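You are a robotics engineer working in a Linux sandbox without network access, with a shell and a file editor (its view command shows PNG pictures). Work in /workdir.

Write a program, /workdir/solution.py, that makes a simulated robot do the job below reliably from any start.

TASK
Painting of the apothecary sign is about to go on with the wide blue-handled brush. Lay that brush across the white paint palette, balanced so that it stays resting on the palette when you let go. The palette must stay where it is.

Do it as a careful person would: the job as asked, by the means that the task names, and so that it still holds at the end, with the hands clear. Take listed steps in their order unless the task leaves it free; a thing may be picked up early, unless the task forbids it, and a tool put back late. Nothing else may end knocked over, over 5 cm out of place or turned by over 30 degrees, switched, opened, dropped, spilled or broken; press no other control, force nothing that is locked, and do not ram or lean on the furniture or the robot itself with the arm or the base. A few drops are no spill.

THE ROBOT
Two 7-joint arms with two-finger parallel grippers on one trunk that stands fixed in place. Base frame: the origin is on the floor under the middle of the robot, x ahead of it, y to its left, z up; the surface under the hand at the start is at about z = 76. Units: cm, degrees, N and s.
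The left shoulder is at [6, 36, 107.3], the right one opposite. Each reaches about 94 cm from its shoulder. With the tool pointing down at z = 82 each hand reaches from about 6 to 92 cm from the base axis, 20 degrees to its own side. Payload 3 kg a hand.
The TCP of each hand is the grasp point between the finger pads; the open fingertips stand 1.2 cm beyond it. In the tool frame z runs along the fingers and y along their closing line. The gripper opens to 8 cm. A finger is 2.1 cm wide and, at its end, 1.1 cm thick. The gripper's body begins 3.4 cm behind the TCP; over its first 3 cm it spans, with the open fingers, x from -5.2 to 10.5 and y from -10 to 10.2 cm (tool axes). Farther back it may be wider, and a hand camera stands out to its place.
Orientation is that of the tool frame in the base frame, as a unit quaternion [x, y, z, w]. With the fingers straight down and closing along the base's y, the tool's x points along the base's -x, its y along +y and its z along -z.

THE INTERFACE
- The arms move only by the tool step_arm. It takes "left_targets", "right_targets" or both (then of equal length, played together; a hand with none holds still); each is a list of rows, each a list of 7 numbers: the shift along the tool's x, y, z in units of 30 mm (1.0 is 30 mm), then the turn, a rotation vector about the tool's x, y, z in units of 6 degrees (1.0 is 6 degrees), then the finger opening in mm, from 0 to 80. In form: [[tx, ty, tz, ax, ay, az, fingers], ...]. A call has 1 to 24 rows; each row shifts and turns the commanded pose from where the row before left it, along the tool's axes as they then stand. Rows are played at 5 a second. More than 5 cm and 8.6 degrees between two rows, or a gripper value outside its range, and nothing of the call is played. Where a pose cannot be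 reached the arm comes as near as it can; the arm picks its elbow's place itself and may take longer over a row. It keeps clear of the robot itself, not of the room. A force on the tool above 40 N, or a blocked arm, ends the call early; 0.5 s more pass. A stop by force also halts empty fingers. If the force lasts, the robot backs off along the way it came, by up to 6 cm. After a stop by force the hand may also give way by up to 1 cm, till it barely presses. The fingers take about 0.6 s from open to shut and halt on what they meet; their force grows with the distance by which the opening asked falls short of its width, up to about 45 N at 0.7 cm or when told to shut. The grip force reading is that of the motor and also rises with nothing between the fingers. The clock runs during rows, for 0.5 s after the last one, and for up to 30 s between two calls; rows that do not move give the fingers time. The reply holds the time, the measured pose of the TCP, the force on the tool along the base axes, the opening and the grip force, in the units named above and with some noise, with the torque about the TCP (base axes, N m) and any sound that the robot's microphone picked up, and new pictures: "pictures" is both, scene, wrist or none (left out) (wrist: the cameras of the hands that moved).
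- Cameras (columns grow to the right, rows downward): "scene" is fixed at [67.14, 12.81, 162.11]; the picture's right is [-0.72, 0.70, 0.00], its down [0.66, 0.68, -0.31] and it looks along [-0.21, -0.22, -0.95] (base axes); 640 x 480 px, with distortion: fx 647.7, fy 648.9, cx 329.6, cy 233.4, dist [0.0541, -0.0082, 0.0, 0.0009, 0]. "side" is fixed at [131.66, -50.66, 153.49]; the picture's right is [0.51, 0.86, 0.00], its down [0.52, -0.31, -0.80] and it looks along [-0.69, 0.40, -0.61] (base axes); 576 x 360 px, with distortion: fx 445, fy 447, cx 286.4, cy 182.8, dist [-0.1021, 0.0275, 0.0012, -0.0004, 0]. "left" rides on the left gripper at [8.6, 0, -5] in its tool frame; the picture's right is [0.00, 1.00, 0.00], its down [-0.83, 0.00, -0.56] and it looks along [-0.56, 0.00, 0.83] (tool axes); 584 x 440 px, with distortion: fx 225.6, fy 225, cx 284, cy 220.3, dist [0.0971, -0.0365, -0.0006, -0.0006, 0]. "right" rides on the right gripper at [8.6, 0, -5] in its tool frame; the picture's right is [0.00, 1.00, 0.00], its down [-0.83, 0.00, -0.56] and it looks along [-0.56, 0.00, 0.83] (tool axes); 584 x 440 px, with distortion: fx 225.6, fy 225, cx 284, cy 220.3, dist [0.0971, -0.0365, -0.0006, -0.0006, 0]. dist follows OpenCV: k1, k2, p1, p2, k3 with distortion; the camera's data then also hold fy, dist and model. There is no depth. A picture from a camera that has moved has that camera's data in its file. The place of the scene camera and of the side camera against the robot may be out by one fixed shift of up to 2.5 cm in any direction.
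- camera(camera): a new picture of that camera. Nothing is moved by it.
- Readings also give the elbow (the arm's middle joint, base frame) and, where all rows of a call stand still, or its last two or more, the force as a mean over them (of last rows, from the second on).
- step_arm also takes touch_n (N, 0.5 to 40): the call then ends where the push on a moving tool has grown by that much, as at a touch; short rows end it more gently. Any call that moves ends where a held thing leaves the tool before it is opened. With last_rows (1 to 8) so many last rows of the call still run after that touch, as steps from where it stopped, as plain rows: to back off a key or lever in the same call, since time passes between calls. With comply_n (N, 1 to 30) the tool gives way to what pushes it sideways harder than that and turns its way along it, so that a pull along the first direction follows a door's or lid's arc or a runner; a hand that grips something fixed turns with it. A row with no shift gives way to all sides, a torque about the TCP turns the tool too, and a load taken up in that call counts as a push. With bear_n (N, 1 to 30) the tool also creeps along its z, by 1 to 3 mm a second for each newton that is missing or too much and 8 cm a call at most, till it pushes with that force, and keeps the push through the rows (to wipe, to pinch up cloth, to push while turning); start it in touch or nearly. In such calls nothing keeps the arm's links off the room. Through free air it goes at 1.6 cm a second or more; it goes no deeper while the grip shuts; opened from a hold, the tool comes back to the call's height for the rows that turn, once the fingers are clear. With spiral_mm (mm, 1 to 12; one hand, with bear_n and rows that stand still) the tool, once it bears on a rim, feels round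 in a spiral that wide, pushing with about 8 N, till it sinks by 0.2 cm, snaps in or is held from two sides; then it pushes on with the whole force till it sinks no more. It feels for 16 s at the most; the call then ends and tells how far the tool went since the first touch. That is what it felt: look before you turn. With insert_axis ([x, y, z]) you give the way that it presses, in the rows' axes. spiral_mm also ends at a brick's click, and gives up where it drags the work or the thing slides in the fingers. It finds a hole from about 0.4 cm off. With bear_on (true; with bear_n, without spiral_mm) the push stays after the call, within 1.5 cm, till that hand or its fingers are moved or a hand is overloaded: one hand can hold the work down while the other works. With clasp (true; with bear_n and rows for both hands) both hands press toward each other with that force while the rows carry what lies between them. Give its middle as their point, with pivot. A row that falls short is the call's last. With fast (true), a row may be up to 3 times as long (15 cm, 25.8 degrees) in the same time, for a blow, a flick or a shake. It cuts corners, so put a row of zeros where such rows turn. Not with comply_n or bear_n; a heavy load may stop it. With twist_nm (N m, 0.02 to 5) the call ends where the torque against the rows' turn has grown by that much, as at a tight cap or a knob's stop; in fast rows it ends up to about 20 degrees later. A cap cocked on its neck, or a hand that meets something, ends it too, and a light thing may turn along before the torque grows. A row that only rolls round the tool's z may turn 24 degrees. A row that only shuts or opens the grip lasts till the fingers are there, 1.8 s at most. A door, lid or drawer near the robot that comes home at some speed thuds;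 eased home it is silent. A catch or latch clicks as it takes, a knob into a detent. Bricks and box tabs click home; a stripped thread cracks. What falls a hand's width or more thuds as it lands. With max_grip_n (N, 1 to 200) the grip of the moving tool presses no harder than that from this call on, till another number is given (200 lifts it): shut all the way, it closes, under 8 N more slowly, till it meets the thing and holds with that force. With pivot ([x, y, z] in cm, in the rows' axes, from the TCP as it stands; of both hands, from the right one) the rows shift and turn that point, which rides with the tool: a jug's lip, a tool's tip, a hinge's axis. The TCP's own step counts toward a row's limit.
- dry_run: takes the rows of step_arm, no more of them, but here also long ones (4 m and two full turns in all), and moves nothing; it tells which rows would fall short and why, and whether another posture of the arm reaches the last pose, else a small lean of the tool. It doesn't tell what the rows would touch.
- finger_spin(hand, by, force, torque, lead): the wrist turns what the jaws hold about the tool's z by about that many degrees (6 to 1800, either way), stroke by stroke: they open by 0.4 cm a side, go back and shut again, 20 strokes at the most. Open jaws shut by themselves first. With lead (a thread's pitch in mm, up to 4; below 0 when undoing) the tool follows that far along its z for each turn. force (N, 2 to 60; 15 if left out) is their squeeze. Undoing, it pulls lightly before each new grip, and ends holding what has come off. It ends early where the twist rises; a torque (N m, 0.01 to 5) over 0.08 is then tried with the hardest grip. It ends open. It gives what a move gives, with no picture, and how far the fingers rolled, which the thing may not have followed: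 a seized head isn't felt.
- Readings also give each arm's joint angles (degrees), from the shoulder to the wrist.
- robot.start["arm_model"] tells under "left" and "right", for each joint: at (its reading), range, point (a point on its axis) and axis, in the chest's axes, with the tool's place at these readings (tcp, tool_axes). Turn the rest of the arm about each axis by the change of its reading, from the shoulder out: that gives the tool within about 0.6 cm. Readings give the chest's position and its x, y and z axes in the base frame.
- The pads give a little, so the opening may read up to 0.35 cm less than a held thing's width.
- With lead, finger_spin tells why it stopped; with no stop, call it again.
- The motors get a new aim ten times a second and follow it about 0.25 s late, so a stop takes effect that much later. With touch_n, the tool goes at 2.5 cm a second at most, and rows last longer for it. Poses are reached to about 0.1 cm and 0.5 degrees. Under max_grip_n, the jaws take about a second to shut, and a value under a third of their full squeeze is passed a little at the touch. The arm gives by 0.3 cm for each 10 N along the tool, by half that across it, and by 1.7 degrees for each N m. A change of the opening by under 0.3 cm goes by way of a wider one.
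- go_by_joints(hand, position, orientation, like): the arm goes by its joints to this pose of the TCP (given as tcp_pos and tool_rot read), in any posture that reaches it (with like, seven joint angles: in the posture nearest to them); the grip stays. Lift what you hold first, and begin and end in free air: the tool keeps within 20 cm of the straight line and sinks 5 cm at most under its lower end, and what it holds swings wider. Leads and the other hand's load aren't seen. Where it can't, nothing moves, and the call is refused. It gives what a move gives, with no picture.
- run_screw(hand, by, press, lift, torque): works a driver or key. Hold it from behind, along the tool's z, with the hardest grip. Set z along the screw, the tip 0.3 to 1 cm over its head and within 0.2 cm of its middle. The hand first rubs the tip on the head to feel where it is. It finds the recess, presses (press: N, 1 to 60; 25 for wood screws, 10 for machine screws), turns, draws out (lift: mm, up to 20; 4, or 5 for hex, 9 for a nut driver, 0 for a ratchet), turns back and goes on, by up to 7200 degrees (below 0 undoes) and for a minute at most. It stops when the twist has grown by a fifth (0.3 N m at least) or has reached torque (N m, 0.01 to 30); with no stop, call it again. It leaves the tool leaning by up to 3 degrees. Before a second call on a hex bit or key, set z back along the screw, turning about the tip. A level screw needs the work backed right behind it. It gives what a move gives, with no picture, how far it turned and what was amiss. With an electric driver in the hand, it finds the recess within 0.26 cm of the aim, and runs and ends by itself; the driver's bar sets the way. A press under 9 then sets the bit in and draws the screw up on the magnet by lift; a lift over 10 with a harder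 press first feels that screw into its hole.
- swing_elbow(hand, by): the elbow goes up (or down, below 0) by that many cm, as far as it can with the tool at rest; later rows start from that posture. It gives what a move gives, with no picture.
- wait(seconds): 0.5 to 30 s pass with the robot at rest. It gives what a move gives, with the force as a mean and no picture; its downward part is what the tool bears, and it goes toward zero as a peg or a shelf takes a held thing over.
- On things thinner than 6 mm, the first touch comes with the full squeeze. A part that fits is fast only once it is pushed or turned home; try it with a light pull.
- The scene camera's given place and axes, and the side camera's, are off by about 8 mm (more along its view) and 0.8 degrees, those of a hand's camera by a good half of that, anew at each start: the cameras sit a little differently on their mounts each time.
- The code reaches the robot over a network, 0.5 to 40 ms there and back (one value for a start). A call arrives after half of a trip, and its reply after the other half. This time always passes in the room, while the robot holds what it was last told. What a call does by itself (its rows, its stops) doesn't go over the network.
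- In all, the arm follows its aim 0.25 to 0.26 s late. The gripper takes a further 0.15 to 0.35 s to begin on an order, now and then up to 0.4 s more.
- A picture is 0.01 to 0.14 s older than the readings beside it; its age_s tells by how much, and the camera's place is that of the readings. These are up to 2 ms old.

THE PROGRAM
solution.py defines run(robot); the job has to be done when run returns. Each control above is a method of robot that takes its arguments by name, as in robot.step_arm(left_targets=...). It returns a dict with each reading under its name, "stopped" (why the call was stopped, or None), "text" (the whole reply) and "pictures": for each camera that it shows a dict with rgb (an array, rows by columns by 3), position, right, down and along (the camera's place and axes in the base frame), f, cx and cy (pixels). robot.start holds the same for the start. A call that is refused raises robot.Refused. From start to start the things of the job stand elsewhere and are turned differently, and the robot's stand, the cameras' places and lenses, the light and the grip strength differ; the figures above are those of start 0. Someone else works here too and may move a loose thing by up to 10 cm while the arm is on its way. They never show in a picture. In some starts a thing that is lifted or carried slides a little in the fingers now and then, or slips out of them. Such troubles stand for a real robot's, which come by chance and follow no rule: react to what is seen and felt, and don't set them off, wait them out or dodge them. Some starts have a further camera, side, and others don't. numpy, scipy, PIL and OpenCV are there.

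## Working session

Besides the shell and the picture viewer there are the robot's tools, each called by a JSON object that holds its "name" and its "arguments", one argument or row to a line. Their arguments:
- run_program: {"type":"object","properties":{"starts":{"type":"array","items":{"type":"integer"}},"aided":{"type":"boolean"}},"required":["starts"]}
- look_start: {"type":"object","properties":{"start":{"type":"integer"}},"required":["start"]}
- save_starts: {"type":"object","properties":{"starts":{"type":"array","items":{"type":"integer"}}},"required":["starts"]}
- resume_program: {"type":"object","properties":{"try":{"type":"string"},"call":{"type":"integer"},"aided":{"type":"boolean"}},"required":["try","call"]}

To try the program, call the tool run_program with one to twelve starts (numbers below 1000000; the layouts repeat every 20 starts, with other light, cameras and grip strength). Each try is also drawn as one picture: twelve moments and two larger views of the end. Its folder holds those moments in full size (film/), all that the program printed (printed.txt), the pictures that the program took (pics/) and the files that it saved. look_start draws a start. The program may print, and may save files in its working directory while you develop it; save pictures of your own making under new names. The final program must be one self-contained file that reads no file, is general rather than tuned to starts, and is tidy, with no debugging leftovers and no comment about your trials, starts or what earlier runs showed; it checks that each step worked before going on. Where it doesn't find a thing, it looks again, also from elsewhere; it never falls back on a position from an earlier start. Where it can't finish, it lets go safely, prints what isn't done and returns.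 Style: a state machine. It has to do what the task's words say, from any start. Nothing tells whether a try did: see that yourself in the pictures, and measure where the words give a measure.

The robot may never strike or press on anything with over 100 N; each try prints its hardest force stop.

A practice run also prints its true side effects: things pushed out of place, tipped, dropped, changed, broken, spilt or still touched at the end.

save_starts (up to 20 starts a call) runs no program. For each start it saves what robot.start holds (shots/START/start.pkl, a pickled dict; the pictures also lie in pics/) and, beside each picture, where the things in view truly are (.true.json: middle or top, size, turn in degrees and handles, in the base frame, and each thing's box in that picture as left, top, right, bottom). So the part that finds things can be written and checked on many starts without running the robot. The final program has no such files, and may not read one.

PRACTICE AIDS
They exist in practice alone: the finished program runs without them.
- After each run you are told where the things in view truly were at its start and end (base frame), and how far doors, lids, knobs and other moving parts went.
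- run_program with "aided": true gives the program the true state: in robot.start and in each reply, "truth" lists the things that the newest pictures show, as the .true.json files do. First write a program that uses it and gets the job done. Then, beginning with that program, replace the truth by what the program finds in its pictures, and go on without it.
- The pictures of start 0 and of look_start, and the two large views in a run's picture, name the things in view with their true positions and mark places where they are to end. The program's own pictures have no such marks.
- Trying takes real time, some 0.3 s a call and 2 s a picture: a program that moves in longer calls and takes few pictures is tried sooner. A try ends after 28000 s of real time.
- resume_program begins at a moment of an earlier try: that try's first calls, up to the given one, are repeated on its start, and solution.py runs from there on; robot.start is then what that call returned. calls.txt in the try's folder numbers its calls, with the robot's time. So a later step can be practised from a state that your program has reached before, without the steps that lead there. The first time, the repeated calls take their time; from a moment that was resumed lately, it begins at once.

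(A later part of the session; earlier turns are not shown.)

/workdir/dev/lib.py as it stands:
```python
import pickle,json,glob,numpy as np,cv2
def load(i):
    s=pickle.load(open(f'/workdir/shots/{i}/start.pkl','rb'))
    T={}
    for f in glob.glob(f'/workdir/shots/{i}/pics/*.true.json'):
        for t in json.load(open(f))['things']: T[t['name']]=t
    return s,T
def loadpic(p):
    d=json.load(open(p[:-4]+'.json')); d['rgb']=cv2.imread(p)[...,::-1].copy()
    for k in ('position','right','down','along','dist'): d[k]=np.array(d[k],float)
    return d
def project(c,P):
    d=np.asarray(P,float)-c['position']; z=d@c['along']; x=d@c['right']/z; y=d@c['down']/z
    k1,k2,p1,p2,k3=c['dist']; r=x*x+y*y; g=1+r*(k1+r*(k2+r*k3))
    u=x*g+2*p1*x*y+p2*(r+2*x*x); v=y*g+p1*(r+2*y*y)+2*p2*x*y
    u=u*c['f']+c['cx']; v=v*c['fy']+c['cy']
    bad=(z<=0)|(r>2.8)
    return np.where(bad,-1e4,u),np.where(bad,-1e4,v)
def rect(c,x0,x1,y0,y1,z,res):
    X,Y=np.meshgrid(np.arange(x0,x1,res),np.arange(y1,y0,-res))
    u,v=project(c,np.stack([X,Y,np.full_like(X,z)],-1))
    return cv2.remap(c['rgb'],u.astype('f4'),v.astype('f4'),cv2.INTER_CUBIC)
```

{"name": "run_program", "arguments": {
  "starts": [0,1,11,12],
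  "aided": true
}}

```text
start 0: the program ran to its end; ended at 33 s after 16 calls; force stops 0; side effects: none; picture: runs/003_start0/film.png
truly, at the start (base frame, cm): varnish brush middle [50.6, 5.5, 76.7], turned -17.0 degrees; paint palette middle [74.3, -8.8, 76.6], turned -90.0 degrees; apothecary sign middle [68.6, -36.1, 76.6], turned -90.0 degrees; lamp black paint tube middle [58.1, 19.6, 77.3], turned 93.0 degrees; tube cap middle [49.8, 19.2, 78.4], turned 93.0 degrees; felt sheet middle [71.1, -36.7, 76.1]; antique gold paint tube middle [58.6, 29.0, 77.3], turned 87.0 degrees; tube cap middle [50.3, 29.5, 78.4], turned 87.0 degrees; copper paint tube middle [57.6, 36.7, 77.3], turned 92.0 degrees; terry rag middle [60.7, -12.0, 76.9]; tube cap middle [49.3, 36.3, 78.4], turned 92.0 degrees; flat paint brush middle [53.8, -54.6, 76.7], turned 63.0 degrees; tube cap middle [57.7, -57.5, 78.4], turned 92.0 degrees; letter o middle [84.3, -39.1, 76.2], turned -90.0 degrees; pearl grey paint tube middle [66.0, -57.3, 77.3], turned 92.0 degrees; letter o middle [85.4, -37.5, 76.2], turned -90.0 degrees
truly, at the end (base frame, cm): varnish brush middle [74.4, -9.0, 77.9], turned -38.0 degrees; paint palette middle [74.3, -8.8, 76.6], turned -90.0 degrees; apothecary sign middle [68.6, -36.1, 76.6], turned -90.0 degrees; felt sheet middle [71.1, -36.7, 76.1]; terry rag middle [60.7, -12.0, 76.9]; tube cap middle [49.8, 45.0, 78.4], turned 90.0 degrees; tube cap middle [49.3, 36.3, 78.4], turned 92.0 degrees; flat paint brush middle [53.8, -54.6, 76.7], turned 63.0 degrees; tube cap middle [50.3, 29.5, 78.4], turned 87.0 degrees; olive green paint tube middle [58.1, 45.0, 77.3], turned 90.0 degrees; copper paint tube middle [57.6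, 36.7, 77.3], turned 92.0 degrees; tube cap middle [57.7, -57.5, 78.4], turned 92.0 degrees; antique gold paint tube middle [58.6, 29.0, 77.3], turned 87.0 degrees; pearl grey paint tube middle [66.0, -57.3, 77.3], turned 92.0 degrees; tube cap middle [49.8, 19.2, 78.4], turned 93.0 degrees; letter o middle [84.3, -39.1, 76.2], turned -90.0 degrees
 [50.6, 5.5, 76.7] -17.0 0 in tool [20.5 14.4 20.3] P [74.3, -8.8, 76.6] 
6.4 [64.3 -8.8 97. ] [64.25, -8.69, 97.02] None q7 27.1 w 8.01 0.1 [0.8, 0.2, -0.3] | B [50.6, 5.5, 76.7] -17.0 0 in tool [13.6 14.2 20.3] P [74.3, -8.8, 76.6] 
plan -38 0 0
11.9 [53.5  4.6 92. ] [53.82, 4.78, 91.93] None q7 -109.0 w 4.52 0.0 [0.3, 0.5, 0.8] | B [50.6, 5.5, 76.7] -17.0 0 in tool [-3.3  0.2 15.2] P [74.3, -8.8, 76.6] 
13.0 [50.6  5.5 82. ] [50.46, 5.33, 82.13] None q7 -101.4 w 4.52 0.0 [-0.7, -1.0, 0.1] | B [50.6, 5.5, 76.7] -17.0 0 in tool [ 0.1 -0.2  5.4] P [74.3, -8.8, 76.6] 
15.6 [50.6  5.5 77.4] [50.55, 5.58, 77.3] None q7 -99.8 w 4.52 0.0 [-0.8, -0.1, -0.1] | B [50.6, 5.5, 76.7] -17.0 0 in tool [0.1 0.1 0.6] P [74.3, -8.8, 76.6] 
17.2 grip [50.53, 5.54, 77.23] None q7 -99.8 w 1.27 45.2 [1.3, -1.2, 0.6] | B [50.6, 5.5, 76.7] -17.0 1 in tool [0.1 0.  0.5] P [74.3, -8.8, 76.6] 
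18.3 [50.6  5.5 80. ] [50.6, 5.65, 80.17] None q7 -100.8 w 1.27 45.0 [-0.3, 0.8, -0.5] | B [50.7, 5.6, 79.6] -17.0 1 in tool [0.1 0.  0.6] P [74.3, -8.8, 76.6] 
19.3 [50.6  5.5 84. ] [50.56, 5.48, 83.87] None q7 -102.1 w 1.27 45.1 [0.2, 0.4, -0.5] | B [50.7, 5.4, 83.3] -17.0 1 in tool [0.2 0.  0.6] P [74.3, -8.8, 76.6] 
21.8 [74.3 -8.8 84. ] [74.65, -8.59, 83.89] None q7 -109.7 w 1.27 45.1 [0.5, 0.5, 0.1] | B [74.7, -8.7, 83.4] -38.0 2 in tool [0.1 0.1 0.5] P [74.3, -8.8, 76.6] 
23.0 [74.3 -8.8 81. ] [74.16, -8.94, 81.09] None q7 -108.9 w 1.27 44.8 [0.8, 0.4, 0.6] | B [74.3, -9.0, 80.6] -38.0 1 in tool [ 0.1 -0.   0.5] P [74.3, -8.8, 76.6] 
26.6 [74.3 -8.8 77.5] [74.24, -8.93, 78.41] stopped in row 15 (right hand): the force on the tool changed by as much as was asked; the commanded pose now lies on the row's line, as far along as the tool got q7 -108.7 w 1.27 44.8 [-1.0, -0.6, 0.4] | B [74.3, -9.0, 77.9] -38.0 2 in tool [0.1 0.  0.5] P [74.3, -8.8, 76.6] 
28.2 grip [74.24, -8.93, 78.41] None q7 -108.7 w 3.49 0.1 [-0.1, -0.3, 0.0] | B [74.4, -9.0, 77.9] -38.0 0 in tool [ 0.2 -0.   0.5] P [74.3, -8.8, 76.6] 
29.9 [74.3 -8.8 84. ] [74.32, -8.75, 83.89] None q7 -109.4 w 3.49 0.1 [0.1, 0.8, -0.5] | B [74.4, -9.0, 77.9] -38.0 0 in tool [0.2 0.1 6. ] P [74.3, -8.8, 76.6] 
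31.1 [74.3 -8.8 95. ] [73.92, -8.8, 95.1] None q7 -110.8 w 8.0 0.0 [0.3, -0.5, -0.8] | B [74.4, -9.0, 77.9] -38.0 0 in tool [ 0.5 -0.1 17.2] P [74.3, -8.8, 76.6] 
33.2 [ 55. -30. 100.] [55.3, -29.95, 99.95] None q7 -136.9 w 8.0 0.2 [-0.4, 1.4, -0.5] | B [74.4, -9.0, 77.9] -38.0 0 in tool [  2.1 -28.1  22.2] P [74.3, -8.8, 76.6]

start 1: the program ran to its end; ended at 35 s after 20 calls; force stops 0; side effects: none; picture: runs/003_start1/film.png
truly, at the start (base frame, cm): varnish brush middle [56.0, -3.5, 76.7], turned -88.0 degrees; paint palette middle [84.3, -8.8, 76.6], turned -90.0 degrees; tube cap middle [59.8, 19.2, 78.4], turned 93.0 degrees; tube cap middle [60.3, 29.5, 78.4], turned 87.0 degrees; lamp black paint tube middle [68.1, 19.6, 77.3], turned 93.0 degrees; antique gold paint tube middle [68.6, 29.0, 77.3], turned 87.0 degrees; tube cap middle [59.3, 36.3, 78.4], turned 92.0 degrees; apothecary sign middle [78.6, -36.1, 76.6], turned -90.0 degrees; terry rag middle [70.7, -12.0, 76.9]; copper paint tube middle [67.6, 36.6, 77.3], turned 92.0 degrees; felt sheet middle [81.0, -36.7, 76.1]; flat paint brush middle [63.8, -54.6, 76.7], turned 63.0 degrees; tube cap middle [59.8, 45.0, 78.4], turned 90.0 degrees; tube cap middle [67.7, -57.5, 78.4], turned 92.0 degrees; olive green paint tube middle [68.1, 45.0, 77.3], turned 90.0 degrees; pearl grey paint tube middle [76.0, -57.3, 77.3], turned 92.0 degrees
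truly, at the end (base frame, cm): varnish brush middle [84.1, -8.8, 77.9], turned -20.0 degrees; paint palette middle [84.3, -8.8, 76.6], turned -90.0 degrees; apothecary sign middle [78.6, -36.1, 76.6], turned -90.0 degrees; tube cap middle [59.8, 45.0, 78.4], turned 90.0 degrees; terry rag middle [70.7, -12.0, 76.9]; tube cap middle [59.3, 36.3, 78.4], turned 92.0 degrees; flat paint brush middle [63.8, -54.6, 76.7], turned 63.0 degrees; tube cap middle [60.3, 29.5, 78.4], turned 87.0 degrees; felt sheet middle [81.0, -36.7, 76.1]; tube cap middle [67.7, -57.5, 78.4], turned 92.0 degrees; olive green paint tube middle [68.1, 45.0, 77.3], turned 90.0 degrees; copper paint tube middle [67.6, 36.6, 77.3], turned 92.0 degrees; antique gold paint tube middle [68.6, 29.0, 77.3], turned 87.0 degrees; tube cap middle [59.8, 19.2, 78.4], turned 93.0 degrees; pearl grey paint tube middle [76.0, -57.3, 77.3], turned 92.0 degrees; lamp black paint tube middle [68.1, 19.6, 77.3], turned 93.0 degrees
 [0.8, 0.1, -0.1] | B [58.2, 5.0, 76.7] -87.0 0 in tool [-7.3 -1.8 14.5] P [84.3, -8.8, 76.6] 
12.2 [56.5  2.2 82. ] [56.52, 2.44, 82.29] None q7 -39.8 w 4.51 0.0 [0.6, -0.3, 1.3] | B [58.2, 5.0, 76.7] -87.0 0 in tool [-3.  -1.8  5.3] P [84.3, -8.8, 76.6] 
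13.3 [58.2  5.  92. ] [58.26, 4.82, 91.82] None q7 -43.3 w 4.51 0.0 [0.1, -0.6, 1.1] | B [58.2, 5.0, 76.7] -87.0 0 in tool [-1.6  0.  15. ] P [84.3, -8.8, 76.6] 
14.4 [58.  8. 82.] [58.1, 8.28, 82.3] None q7 -38.3 w 4.51 0.0 [-0.6, 0.8, 0.5] | B [58.2, 5.0, 76.7] -87.0 0 in tool [2.7 0.1 5.9] P [84.3, -8.8, 76.6] 
16.9 [58.   8.  77.4] [58.1, 7.92, 77.4] None q7 -37.5 w 4.51 0.1 [-0.6, 0.1, 0.6] | B [58.2, 5.0, 76.7] -87.0 0 in tool [2.8 0.  1. ] P [84.3, -8.8, 76.6] 
18.6 grip [58.04, 7.93, 77.34] None q7 -37.5 w 1.26 29.1 [0.2, -0.2, -0.7] | B [58.2, 5.0, 76.7] -87.0 0 in tool [ 2.9 -0.   0.9] P [84.3, -8.8, 76.6] 
19.8 [58.  8. 80.] [58.1, 8.0, 80.13] None q7 -38.1 w 1.26 28.8 [-0.1, -0.2, 0.8] | B [58.2, 5.1, 79.5] -87.0 0 in tool [2.8 0.  0.9] P [84.3, -8.8, 76.6] 
20.7 [58.  8. 84.] [57.95, 7.9, 83.96] None q7 -38.3 w 1.26 28.7 [-0.5, -0.6, -0.7] | B [58.1, 5.0, 83.3] -87.0 1 in tool [2.8 0.  0.9] P [84.3, -8.8, 76.6] 
23.2 [81.5 -7.8 84. ] [81.77, -7.89, 83.86] None q7 -129.0 w 1.24 28.7 [0.0, -0.3, 0.7] | B [84.5, -8.9, 83.1] -20.0 20 in tool [2.8 0.  1. ] P [84.3, -8.8, 76.6] 
24.5 [81.5 -7.8 81. ] [81.42, -7.68, 80.97] None q7 -128.3 w 1.24 29.4 [-1.0, -0.3, 0.4] | B [84.1, -8.7, 80.2] -20.0 20 in tool [2.8 0.  1.1] P [84.3, -8.8, 76.6] 
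27.7 [81.5 -7.8 77.5] [81.42, -7.57, 78.76] stopped in row 13 (right hand): the force on the tool changed by as much as was asked; the commanded pose now lies on the row's line, as far along as the tool got q7 -128.5 w 1.24 28.7 [-0.3, -0.7, 0.1] | B [84.1, -8.6, 78.0] -20.0 20 in tool [2.8 0.1 1. ] P [84.3, -8.8, 76.6] 
29.2 grip [81.43, -7.58, 78.75] None q7 -128.8 w 3.54 0.0 [0.3, 0.0, 0.0] | B [84.1, -8.8, 77.9] -20.0 36 in tool [2.8 0.2 1.1] P [84.3, -8.8, 76.6] 
30.9 [81.5 -7.8 84. ] [81.43, -7.86, 84.1] None q7 -128.0 w 3.54 0.0 [0.1, -0.7, -0.3] | B [84.1, -8.8, 77.9] -20.0 36 in tool [ 2.2 -0.1  6.5] P [84.3, -8.8, 76.6] 
32.5 [81.5 -7.8 95. ] [81.65, -7.57, 95.13] None q7 -130.8 w 8.01 0.1 [0.5, -0.1, -0.4] | B [84.1, -8.8, 77.9] -20.0 36 in tool [ 1.1  0.4 17.4] P [84.3, -8.8, 76.6] 
35.0 [ 55. -30. 100.] [54.78, -30.12, 99.76] None q7 -155.8 w 8.01 0.0 [0.1, 0.3, 0.0] | B [84.1, -8.8, 77.9] -20.0 36 in tool [ 20.1 -30.1  22. ] P [84.3, -8.8, 76.6]

start 11: the program ran to its end; ended at 32 s after 16 calls; force stops 0; side effects: none; picture: runs/003_start11/film.png
truly, at the start (base frame, cm): varnish brush middle [58.4, 9.0, 76.7], turned -46.0 degrees; paint palette middle [86.4, -6.2, 76.6], turned -1.0 degrees; tube cap middle [59.8, 24.2, 78.4], turned 93.0 degrees; lamp black paint tube middle [68.1, 24.6, 77.3], turned 93.0 degrees; tube cap middle [60.3, 34.5, 78.4], turned 87.0 degrees; antique gold paint tube middle [68.6, 34.0, 77.3], turned 87.0 degrees; tube cap middle [59.3, 41.3, 78.4], turned 92.0 degrees; apothecary sign middle [78.6, -31.1, 76.6], turned -90.0 degrees; copper paint tube middle [67.6, 41.6, 77.3], turned 92.0 degrees; terry rag middle [70.7, -7.0, 76.9]; felt sheet middle [81.0, -31.7, 76.1]; flat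 paint brush middle [63.8, -49.6, 76.7], turned 63.0 degrees; tube cap middle [59.8, 50.0, 78.4], turned 90.0 degrees; olive green paint tube middle [68.1, 50.0, 77.3], turned 90.0 degrees; tube cap middle [67.7, -52.5, 78.4], turned 92.0 degrees; felt scrap middle [89.0, 8.6, 77.2]
truly, at the end (base frame, cm): varnish brush middle [86.3, -6.2, 77.9], turned 20.0 degrees; paint palette middle [86.4, -6.2, 76.6], turned -1.0 degrees; flat paint brush middle [63.8, -49.6, 76.7], turned 63.0 degrees; apothecary sign middle [78.6, -31.1, 76.6], turned -90.0 degrees; tube cap middle [59.3, 41.3, 78.4], turned 92.0 degrees; tube cap middle [67.7, -52.5, 78.4], turned 92.0 degrees; tube cap middle [59.8, 50.0, 78.4], turned 90.0 degrees; tube cap middle [60.3, 34.5, 78.4], turned 87.0 degrees; felt sheet middle [81.0, -31.7, 76.1]; terry rag middle [70.7, -7.0, 76.9]; copper paint tube middle [67.6, 41.6, 77.3], turned 92.0 degrees; pearl grey paint tube middle [76.0, -52.3, 77.3], turned 92.0 degrees; tube cap middle [59.8, 24.2, 78.4], turned 93.0 degrees; olive green paint tube middle [68.1, 50.0, 77.3], turned 90.0 degrees; antique gold paint tube middle [68.6, 34.0, 77.3], turned 87.0 degrees; lamp black paint tube middle [68.1, 24.6, 77.3], turned 93.0 degrees
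7] -46.0 0 in tool [22.6 17.2 21.3] P [86.4, -6.2, 76.6] 
5.9 [76.4 -6.2 97. ] [76.18, -6.24, 97.06] None q7 25.0 w 7.99 0.0 [-0.3, 0.1, 0.3] | B [58.4, 9.0, 76.7] -46.0 0 in tool [17.8 15.2 20.3] P [86.4, -6.2, 76.6] 
plan 20 3.0 10.403020593850808
9.8 [58.4  9.  92. ] [58.53, 8.86, 92.05] None q7 -74.1 w 4.5 0.0 [-0.1, -0.5, 0.6] | B [58.4, 9.0, 76.7] -46.0 0 in tool [-2.9 -0.1 15.1] P [86.4, -6.2, 76.6] 
11.1 [56.3 11.2 82. ] [56.29, 11.24, 82.06] None q7 -67.2 w 4.5 0.1 [-0.4, 0.1, -0.6] | B [58.4, 9.0, 76.7] -46.0 0 in tool [2.1 0.1 5.8] P [86.4, -6.2, 76.6] 
13.5 [56.3 11.2 77.5] [56.4, 11.06, 77.39] None q7 -65.8 w 4.5 0.0 [0.8, -0.1, 0.6] | B [58.4, 9.0, 76.7] -46.0 0 in tool [ 2.7 -0.   1.2] P [86.4, -6.2, 76.6] 
15.2 grip [56.39, 11.06, 77.39] None q7 -65.6 w 1.29 43.2 [-0.2, 0.3, 0.5] | B [58.4, 9.0, 76.7] -46.0 0 in tool [ 2.7 -0.   1.2] P [86.4, -6.2, 76.6] 
16.4 [56.3 11.2 80. ] [56.2, 11.2, 80.05] None q7 -66.6 w 1.29 43.2 [0.7, 0.0, 0.1] | B [58.2, 9.1, 79.4] -46.0 0 in tool [2.7 0.  1.2] P [86.4, -6.2, 76.6] 
17.3 [56.3 11.2 84. ] [56.34, 11.22, 83.83] None q7 -68.1 w 1.29 42.5 [-0.2, 0.6, -1.1] | B [58.4, 9.2, 83.1] -46.0 0 in tool [ 2.7 -0.1  1.2] P [86.4, -6.2, 76.6] 
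20.1 [83.6 -7.2 84. ] [83.6, -7.26, 84.3] None q7 -168.0 w 1.21 42.8 [0.7, 0.8, 1.0] | B [86.3, -6.3, 83.6] 20.0 11 in tool [2.7 0.  1.2] P [86.4, -6.2, 76.6] 
21.4 [83.6 -7.2 81. ] [83.65, -7.28, 80.92] None q7 -168.6 w 1.21 42.6 [0.0, 0.1, -0.3] | B [86.4, -6.3, 80.2] 20.0 11 in tool [2.7 0.  1.2] P [86.4, -6.2, 76.6] 
24.7 [83.6 -7.2 77.5] [83.6, -7.29, 78.65] stopped in row 13 (right hand): the force on the tool changed by as much as was asked; the commanded pose now lies on the row's line, as far along as the tool got q7 -169.0 w 1.23 43.2 [-0.1, 0.3, 0.0] | B [86.3, -6.3, 77.9] 20.0 12 in tool [ 2.7 -0.   1.3] P [86.4, -6.2, 76.6] 
26.2 grip [83.6, -7.29, 78.65] None q7 -169.0 w 3.53 0.1 [-0.5, -0.8, 0.1] | B [86.3, -6.2, 77.9] 20.0 1 in tool [ 2.7 -0.1  1.3] P [86.4, -6.2, 76.6] 
27.9 [83.6 -7.2 84. ] [83.52, -7.27, 83.92] None q7 -168.0 w 3.53 0.0 [0.1, 1.7, -0.8] | B [86.3, -6.2, 77.9] 20.0 1 in tool [ 1.8 -0.1  6.5] P [86.4, -6.2, 76.6] 
29.6 [83.6 -7.2 95. ] [83.32, -7.13, 95.13] None q7 -168.5 w 8.0 0.0 [1.6, 0.2, 0.0] | B [86.3, -6.2, 77.9] 20.0 1 in tool [-0.1  0.2 17.5] P [86.4, -6.2, 76.6] 
32.3 [ 55. -30. 100.] [55.17, -29.99, 100.01] None q7 -197.4 w 8.0 0.0 [-2.1, -0.1, 0.1] | B [86.3, -6.2, 77.9] 20.0 1 in tool [ 37.3 -11.7  22.2] P [86.4, -6.2, 76.6]

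start 12: the program ran to its end; ended at 37 s after 17 calls; force stops 0; side effects: none; picture: runs/003_start12/film.png
truly, at the start (base frame, cm): varnish brush middle [55.8, 3.7, 76.7], turned 80.0 degrees; paint palette middle [79.3, -3.8, 76.6], turned -90.0 degrees; tube cap middle [55.3, 34.5, 78.4], turned 87.0 degrees; tube cap middle [54.8, 24.2, 78.4], turned 93.0 degrees; antique gold paint tube middle [63.6, 34.0, 77.3], turned 87.0 degrees; lamp black paint tube middle [63.1, 24.6, 77.3], turned 93.0 degrees; tube cap middle [54.3, 41.3, 78.4], turned 92.0 degrees; copper paint tube middle [62.6, 41.7, 77.3], turned 92.0 degrees; tube cap middle [54.8, 50.0, 78.4], turned 90.0 degrees; olive green paint tube middle [63.1, 50.0, 77.3], turned 90.0 degrees; terry rag middle [65.7, -7.0, 76.9]; detail brush middle [83.0, 41.0, 76.3], turned -86.0 degrees; apothecary sign middle [73.6, -31.1, 76.6], turned -90.0 degrees; felt scrap middle [84.0, 8.6, 77.2]; felt sheet middle [76.0, -31.7, 76.1]; flat paint brush middle [58.8, -49.6, 76.7], turned 63.0 degrees
truly, at the end (base frame, cm): varnish brush middle [79.2, -3.8, 77.9], turned -20.0 degrees; paint palette middle [79.3, -3.8, 76.6], turned -90.0 degrees; apothecary sign middle [73.6, -31.1, 76.6], turned -90.0 degrees; flat paint brush middle [58.8, -49.6, 76.7], turned 63.0 degrees; tube cap middle [54.3, 41.3, 78.4], turned 92.0 degrees; felt sheet middle [76.0, -31.7, 76.1]; tube cap middle [54.8, 50.0, 78.4], turned 90.0 degrees; tube cap middle [55.3, 34.5, 78.4], turned 87.0 degrees; tube cap middle [62.7, -52.5, 78.4], turned 92.0 degrees; terry rag middle [65.7, -7.0, 76.9]; copper paint tube middle [62.6, 41.7, 77.3], turned 92.0 degrees; pearl grey paint tube middle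 [71.0, -52.3, 77.3], turned 92.0 degrees; olive green paint tube middle [63.1, 50.0, 77.3], turned 90.0 degrees; tube cap middle [54.8, 24.2, 78.4], turned 93.0 degrees; antique gold paint tube middle [63.6, 34.0, 77.3], turned 87.0 degrees; lamp black paint tube middle [63.1, 24.6, 77.3], turned 93.0 degrees
| B [55.8, 3.7, 76.7] 80.0 0 in tool [20.5  7.5 20.3] P [79.3, -3.8, 76.6] 
5.6 [69.3 -3.8 97. ] [69.27, -3.89, 96.73] None q7 29.7 w 8.01 0.0 [0.3, -0.3, 0.1] | B [55.8, 3.7, 76.7] 80.0 0 in tool [13.6  7.6 20. ] P [79.3, -3.8, 76.6] 
plan -20 3.0 0
14.0 [55.8  3.7 92. ] [55.81, 3.88, 92.38] None q7 -198.6 w 4.51 0.1 [0.8, 0.5, -0.4] | B [55.8, 3.7, 76.7] 80.0 0 in tool [-0.1 -0.1 15.7] P [79.3, -3.8, 76.6] 
15.3 [55.3  0.7 82. ] [55.01, 0.8, 81.94] None q7 -195.1 w 4.51 0.0 [0.1, 0.4, 0.6] | B [55.8, 3.7, 76.7] 80.0 0 in tool [3.  0.3 5.2] P [79.3, -3.8, 76.6] 
17.7 [55.3  0.7 77.4] [55.43, 0.75, 77.36] None q7 -193.7 w 4.51 0.2 [0.6, 0.2, -0.7] | B [55.8, 3.7, 76.7] 80.0 0 in tool [ 3.  -0.1  0.7] P [79.3, -3.8, 76.6] 
19.4 grip [55.42, 0.77, 77.39] None q7 -193.7 w 1.32 24.9 [0.3, 0.0, 0.0] | B [55.9, 3.7, 76.7] 80.0 1 in tool [ 3.  -0.   0.7] P [79.3, -3.8, 76.6] 
20.5 [55.3  0.7 80. ] [55.14, 0.7, 79.87] None q7 -193.5 w 1.32 24.8 [0.3, -0.1, 0.6] | B [55.7, 3.6, 79.2] 80.0 1 in tool [3.  0.  0.7] P [79.3, -3.8, 76.6] 
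21.7 [55.3  0.7 84. ] [55.29, 0.76, 84.07] None q7 -196.4 w 1.32 25.2 [0.2, 0.8, -0.3] | B [55.8, 3.6, 83.4] 80.0 1 in tool [2.9 0.  0.6] P [79.3, -3.8, 76.6] 
24.8 [76.5 -2.8 84. ] [76.49, -2.79, 84.16] None q7 -124.8 w 1.32 24.9 [0.2, -0.2, -0.8] | B [79.3, -3.8, 83.5] -20.0 1 in tool [ 3.  -0.   0.7] P [79.3, -3.8, 76.6] 
26.1 [76.5 -2.8 81. ] [76.49, -2.76, 81.01] None q7 -125.1 w 1.32 24.7 [0.6, 0.4, 0.6] | B [79.3, -3.8, 80.3] -20.0 1 in tool [3.  0.  0.7] P [79.3, -3.8, 76.6] 
29.6 [76.5 -2.8 77.5] [76.52, -2.81, 78.6] stopped in row 15 (right hand): the force on the tool changed by as much as was asked; the commanded pose now lies on the row's line, as far along as the tool got q7 -125.1 w 1.32 24.9 [-0.1, 0.0, 0.2] | B [79.3, -3.8, 77.9] -20.0 1 in tool [ 3.  -0.   0.7] P [79.3, -3.8, 76.6] 
31.1 grip [76.43, -2.78, 78.57] None q7 -125.0 w 3.5 0.0 [0.0, 0.3, 0.7] | B [79.2, -3.8, 77.9] -20.0 0 in tool [3.  0.  0.7] P [79.3, -3.8, 76.6] 
32.9 [76.5 -2.8 84. ] [76.55, -2.85, 84.03] None q7 -125.3 w 3.5 0.1 [-0.4, 0.8, -0.2] | B [79.2, -3.8, 77.9] -20.0 0 in tool [2.8 0.  6.1] P [79.3, -3.8, 76.6] 
34.0 [76.5 -2.8 95. ] [76.59, -2.82, 95.02] None q7 -126.5 w 7.95 0.0 [-0.9, -0.4, 0.0] | B [79.2, -3.8, 77.9] -20.0 0 in tool [ 2.8 -0.  17.1] P [79.3, -3.8, 76.6] 
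37.1 [ 55. -30. 100.] [55.07, -29.89, 100.07] None q7 -155.2 w 7.95 0.1 [-0.1, 0.6, -0.4] | B [79.2, -3.8, 77.9] -20.0 0 in tool [ 13.8 -32.8  22.1] P [79.3, -3.8, 76.6]
```

```bash
cd /workdir; ls runs/003_start1/pics | grep png | tr '\n' ' '; python3 - <<'E'
import cv2,numpy as np,glob
fs=sorted(glob.glob('runs/003_start1/pics/*_right.png'))
print(fs[-11:])
ims=[cv2.imread(f) for f in (fs[-11],fs[-10],fs[-8],fs[-7],fs[-5],fs[-3])]
cv2.imwrite('dev/a.png',np.vstack([np.hstack(ims[:3]),np.hstack(ims[3:])]))
E
```

```text
000_left.png 000_right.png 000_scene.png 000_side.png 002_right.png 003_right.png 005_right.png 006_right.png 007_right.png 009_right.png 010_right.png 011_right.png 012_right.png 014_right.png 015_right.png 016_right.png 017_right.png 017_scene.png 018_right.png 019_right.png 020_right.png 022_right.png 023_right.png 024_right.png 024_scene.png ['runs/003_start1/pics/012_right.png', 'runs/003_start1/pics/014_right.png', 'runs/003_start1/pics/015_right.png', 'runs/003_start1/pics/016_right.png', 'runs/003_start1/pics/017_right.png', 'runs/003_start1/pics/018_right.png', 'runs/003_start1/pics/019_right.png', 'runs/003_start1/pics/020_right.png', 'runs/003_start1/pics/022_right.png', 'runs/003_start1/pics/023_right.png', 'runs/003_start1/pics/024_right.png']
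```

View /workdir/dev/a.png

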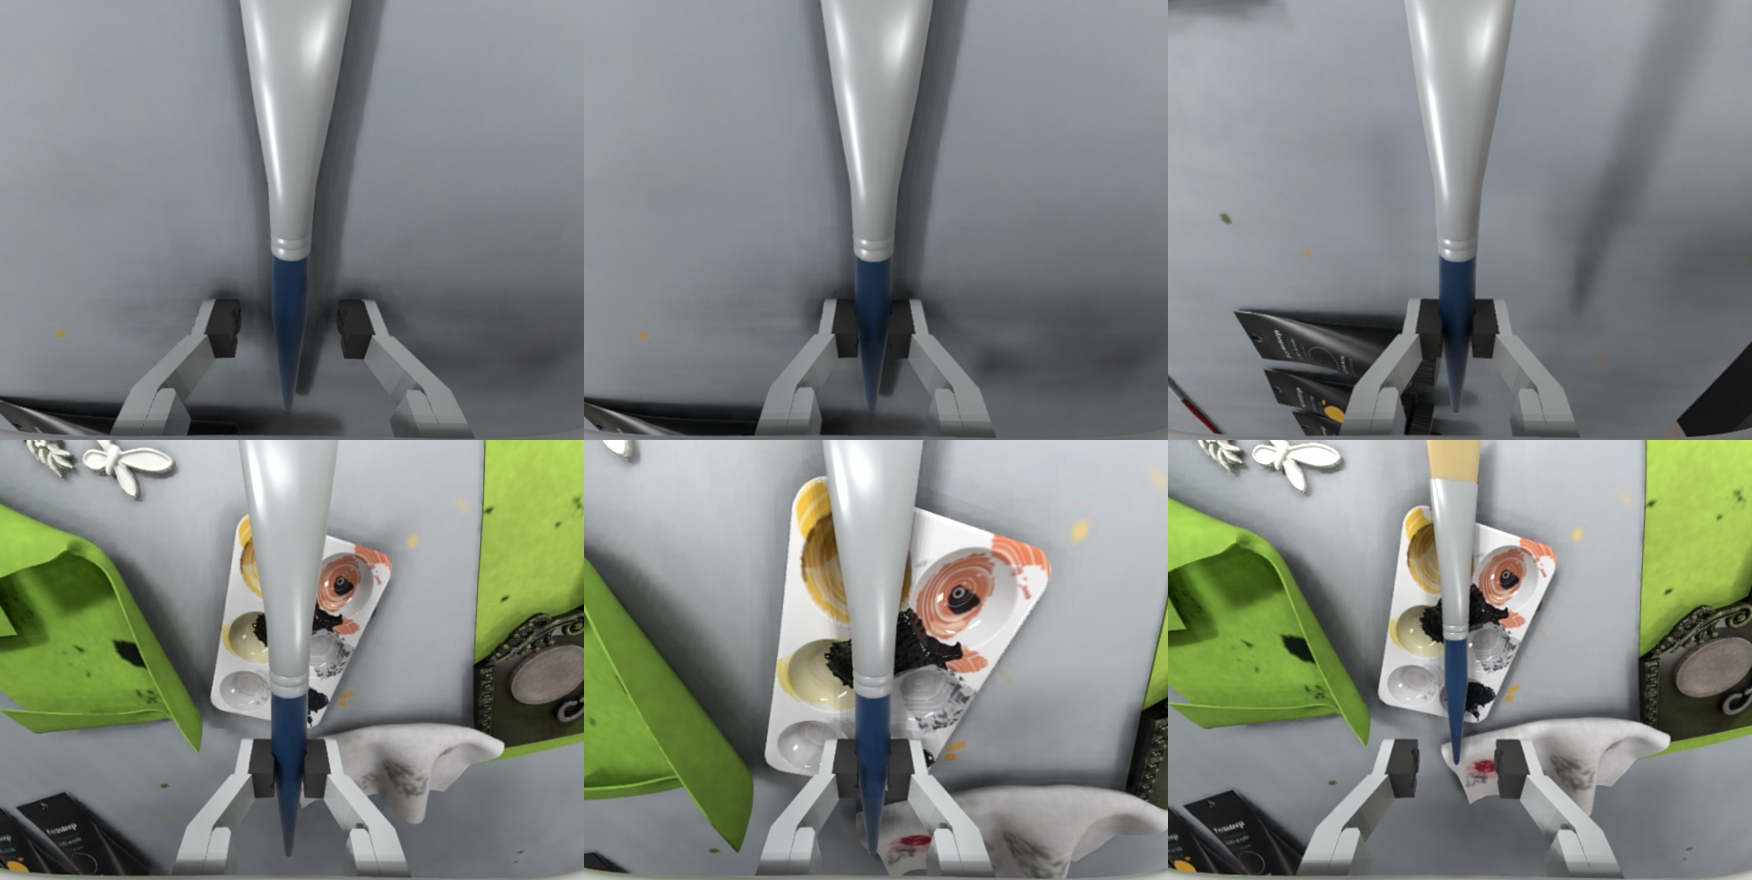

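```bash
cd /workdir/dev; cat > r2.py <<'E'
from lib import *
def rr(c,ctr,yaw,z,hx,hy,res):
    a,b=np.meshgrid(np.arange(-hx,hx,res),np.arange(hy,-hy,-res)); t=np.radians(yaw)
    u,v=project(c,np.stack([ctr[0]+a*np.cos(t)-b*np.sin(t),ctr[1]+a*np.sin(t)+b*np.cos(t),np.full_like(a,z)],-1))
    im=cv2.remap(c['rgb'],u.astype('f4'),v.astype('f4'),cv2.INTER_CUBIC)[...,::-1].copy()
    for k in range(-int(hx),int(hx)+1): cv2.line(im,(int((k+hx)/res),0),(int((k+hx)/res),14 if k%5==0 else 7),(0,0,255))
    for k in range(-int(hy),int(hy)+1): cv2.line(im,(0,int((k+hy)/res)),(14 if k%5==0 else 7,int((k+hy)/res)),(0,0,255))
    return im
R='../runs/002_start0/pics/'
a=rr(loadpic(R+'011_right.png'),(74.3,-8.8),-38,77.2,8,6,0.025)
b=rr(loadpic(R+'012_right.png'),(74.3,-8.8),-38,77.2,8,6,0.025)
c=rr(loadpic(R+'019_right.png'),(44,9.3),-17,76.7,16,2,0.025)
d=rr(loadpic(R+'017_right.png'),(50.6,5.5),-17,76.7,16,2,0.025)
cv2.imwrite('a.png',np.vstack([np.hstack([a,b]),c,d]))
E
python3 r2.py
```

```text
(no output)
```

View /workdir/dev/a.png

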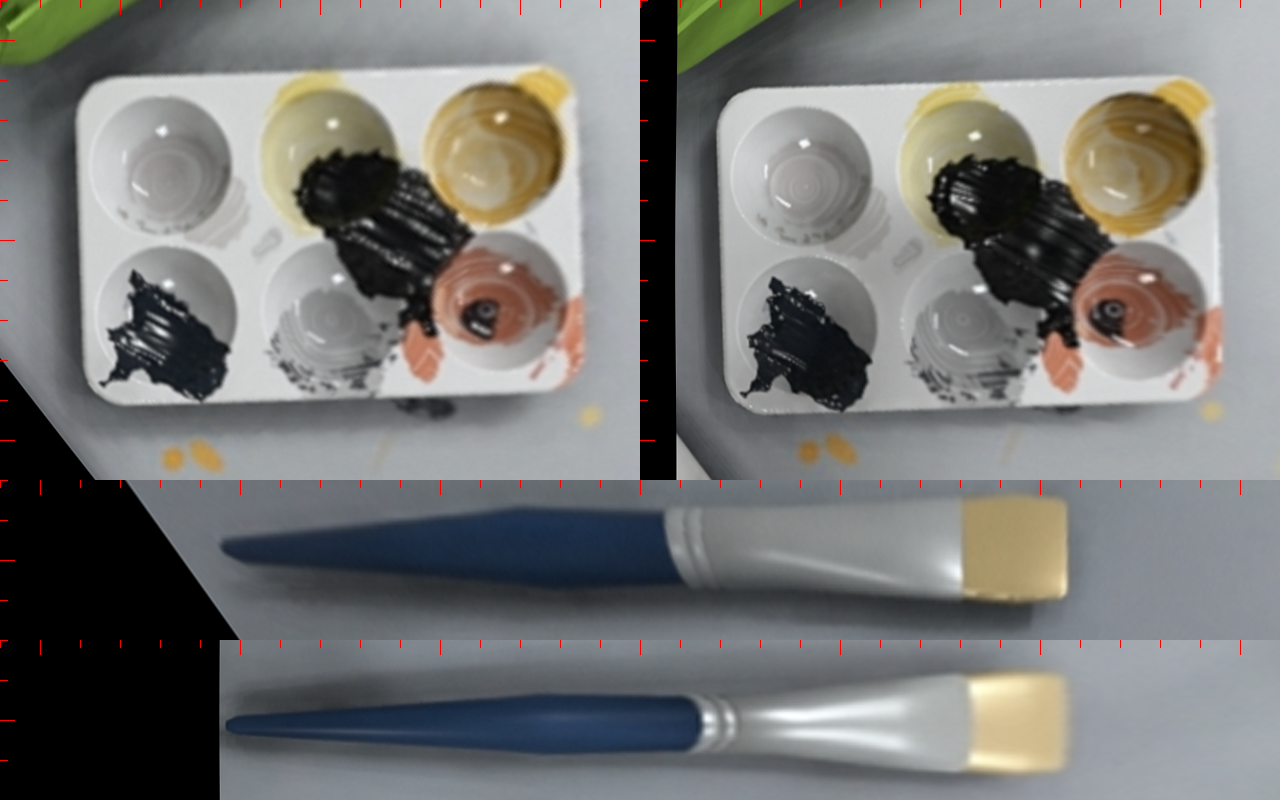

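{"name": "save_starts", "arguments": {
  "starts": [20,21,22,23,24,25,26,27,28,29,30,31,32,33,34,35,36,37,38,39]
}}

```text
shots/20: start.pkl, pics/000_scene.true.json, pics/000_right.true.json, pics/000_left.true.json, pics/000_side.true.json
shots/21: start.pkl, pics/000_scene.true.json, pics/000_right.true.json, pics/000_left.true.json, pics/000_side.true.json
shots/22: start.pkl, pics/000_scene.true.json, pics/000_right.true.json, pics/000_left.true.json, pics/000_side.true.json
shots/23: start.pkl, pics/000_scene.true.json, pics/000_right.true.json, pics/000_left.true.json, pics/000_side.true.json
shots/24: start.pkl, pics/000_scene.true.json, pics/000_right.true.json, pics/000_left.true.json, pics/000_side.true.json
shots/25: start.pkl, pics/000_scene.true.json, pics/000_right.true.json, pics/000_left.true.json, pics/000_side.true.json
shots/26: start.pkl, pics/000_scene.true.json, pics/000_right.true.json, pics/000_left.true.json, pics/000_side.true.json
shots/27: start.pkl, pics/000_scene.true.json, pics/000_right.true.json, pics/000_left.true.json, pics/000_side.true.json
shots/28: start.pkl, pics/000_scene.true.json, pics/000_right.true.json, pics/000_left.true.json, pics/000_side.true.json
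shots/29: start.pkl, pics/000_scene.true.json, pics/000_right.true.json, pics/000_left.true.json, pics/000_side.true.json
shots/30: start.pkl, pics/000_scene.true.json, pics/000_right.true.json, pics/000_left.true.json, pics/000_side.true.json
shots/31: start.pkl, pics/000_scene.true.json, pics/000_right.true.json, pics/000_left.true.json, pics/000_side.true.json
shots/32: start.pkl, pics/000_scene.true.json, pics/000_right.true.json, pics/000_left.true.json, pics/000_side.true.json
shots/33: start.pkl, pics/000_scene.true.json, pics/000_right.true.json, pics/000_left.true.json, pics/000_side.true.json
shots/34: start.pkl, pics/000_scene.true.json, pics/000_right.true.json, pics/000_left.true.json, pics/000_side.true.json
shots/35: start.pkl, pics/000_scene.true.json, pics/000_right.true.json, pics/000_left.true.json, pics/000_side.true.json
shots/36: start.pkl, pics/000_scene.true.json, pics/000_right.true.json, pics/000_left.true.json, pics/000_side.true.json
shots/37: start.pkl, pics/000_scene.true.json, pics/000_right.true.json, pics/000_left.true.json, pics/000_side.true.json
shots/38: start.pkl, pics/000_scene.true.json, pics/000_right.true.json, pics/000_left.true.json, pics/000_side.true.json
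shots/39: start.pkl, pics/000_scene.true.json, pics/000_right.true.json, pics/000_left.true.json, pics/000_side.true.json
```

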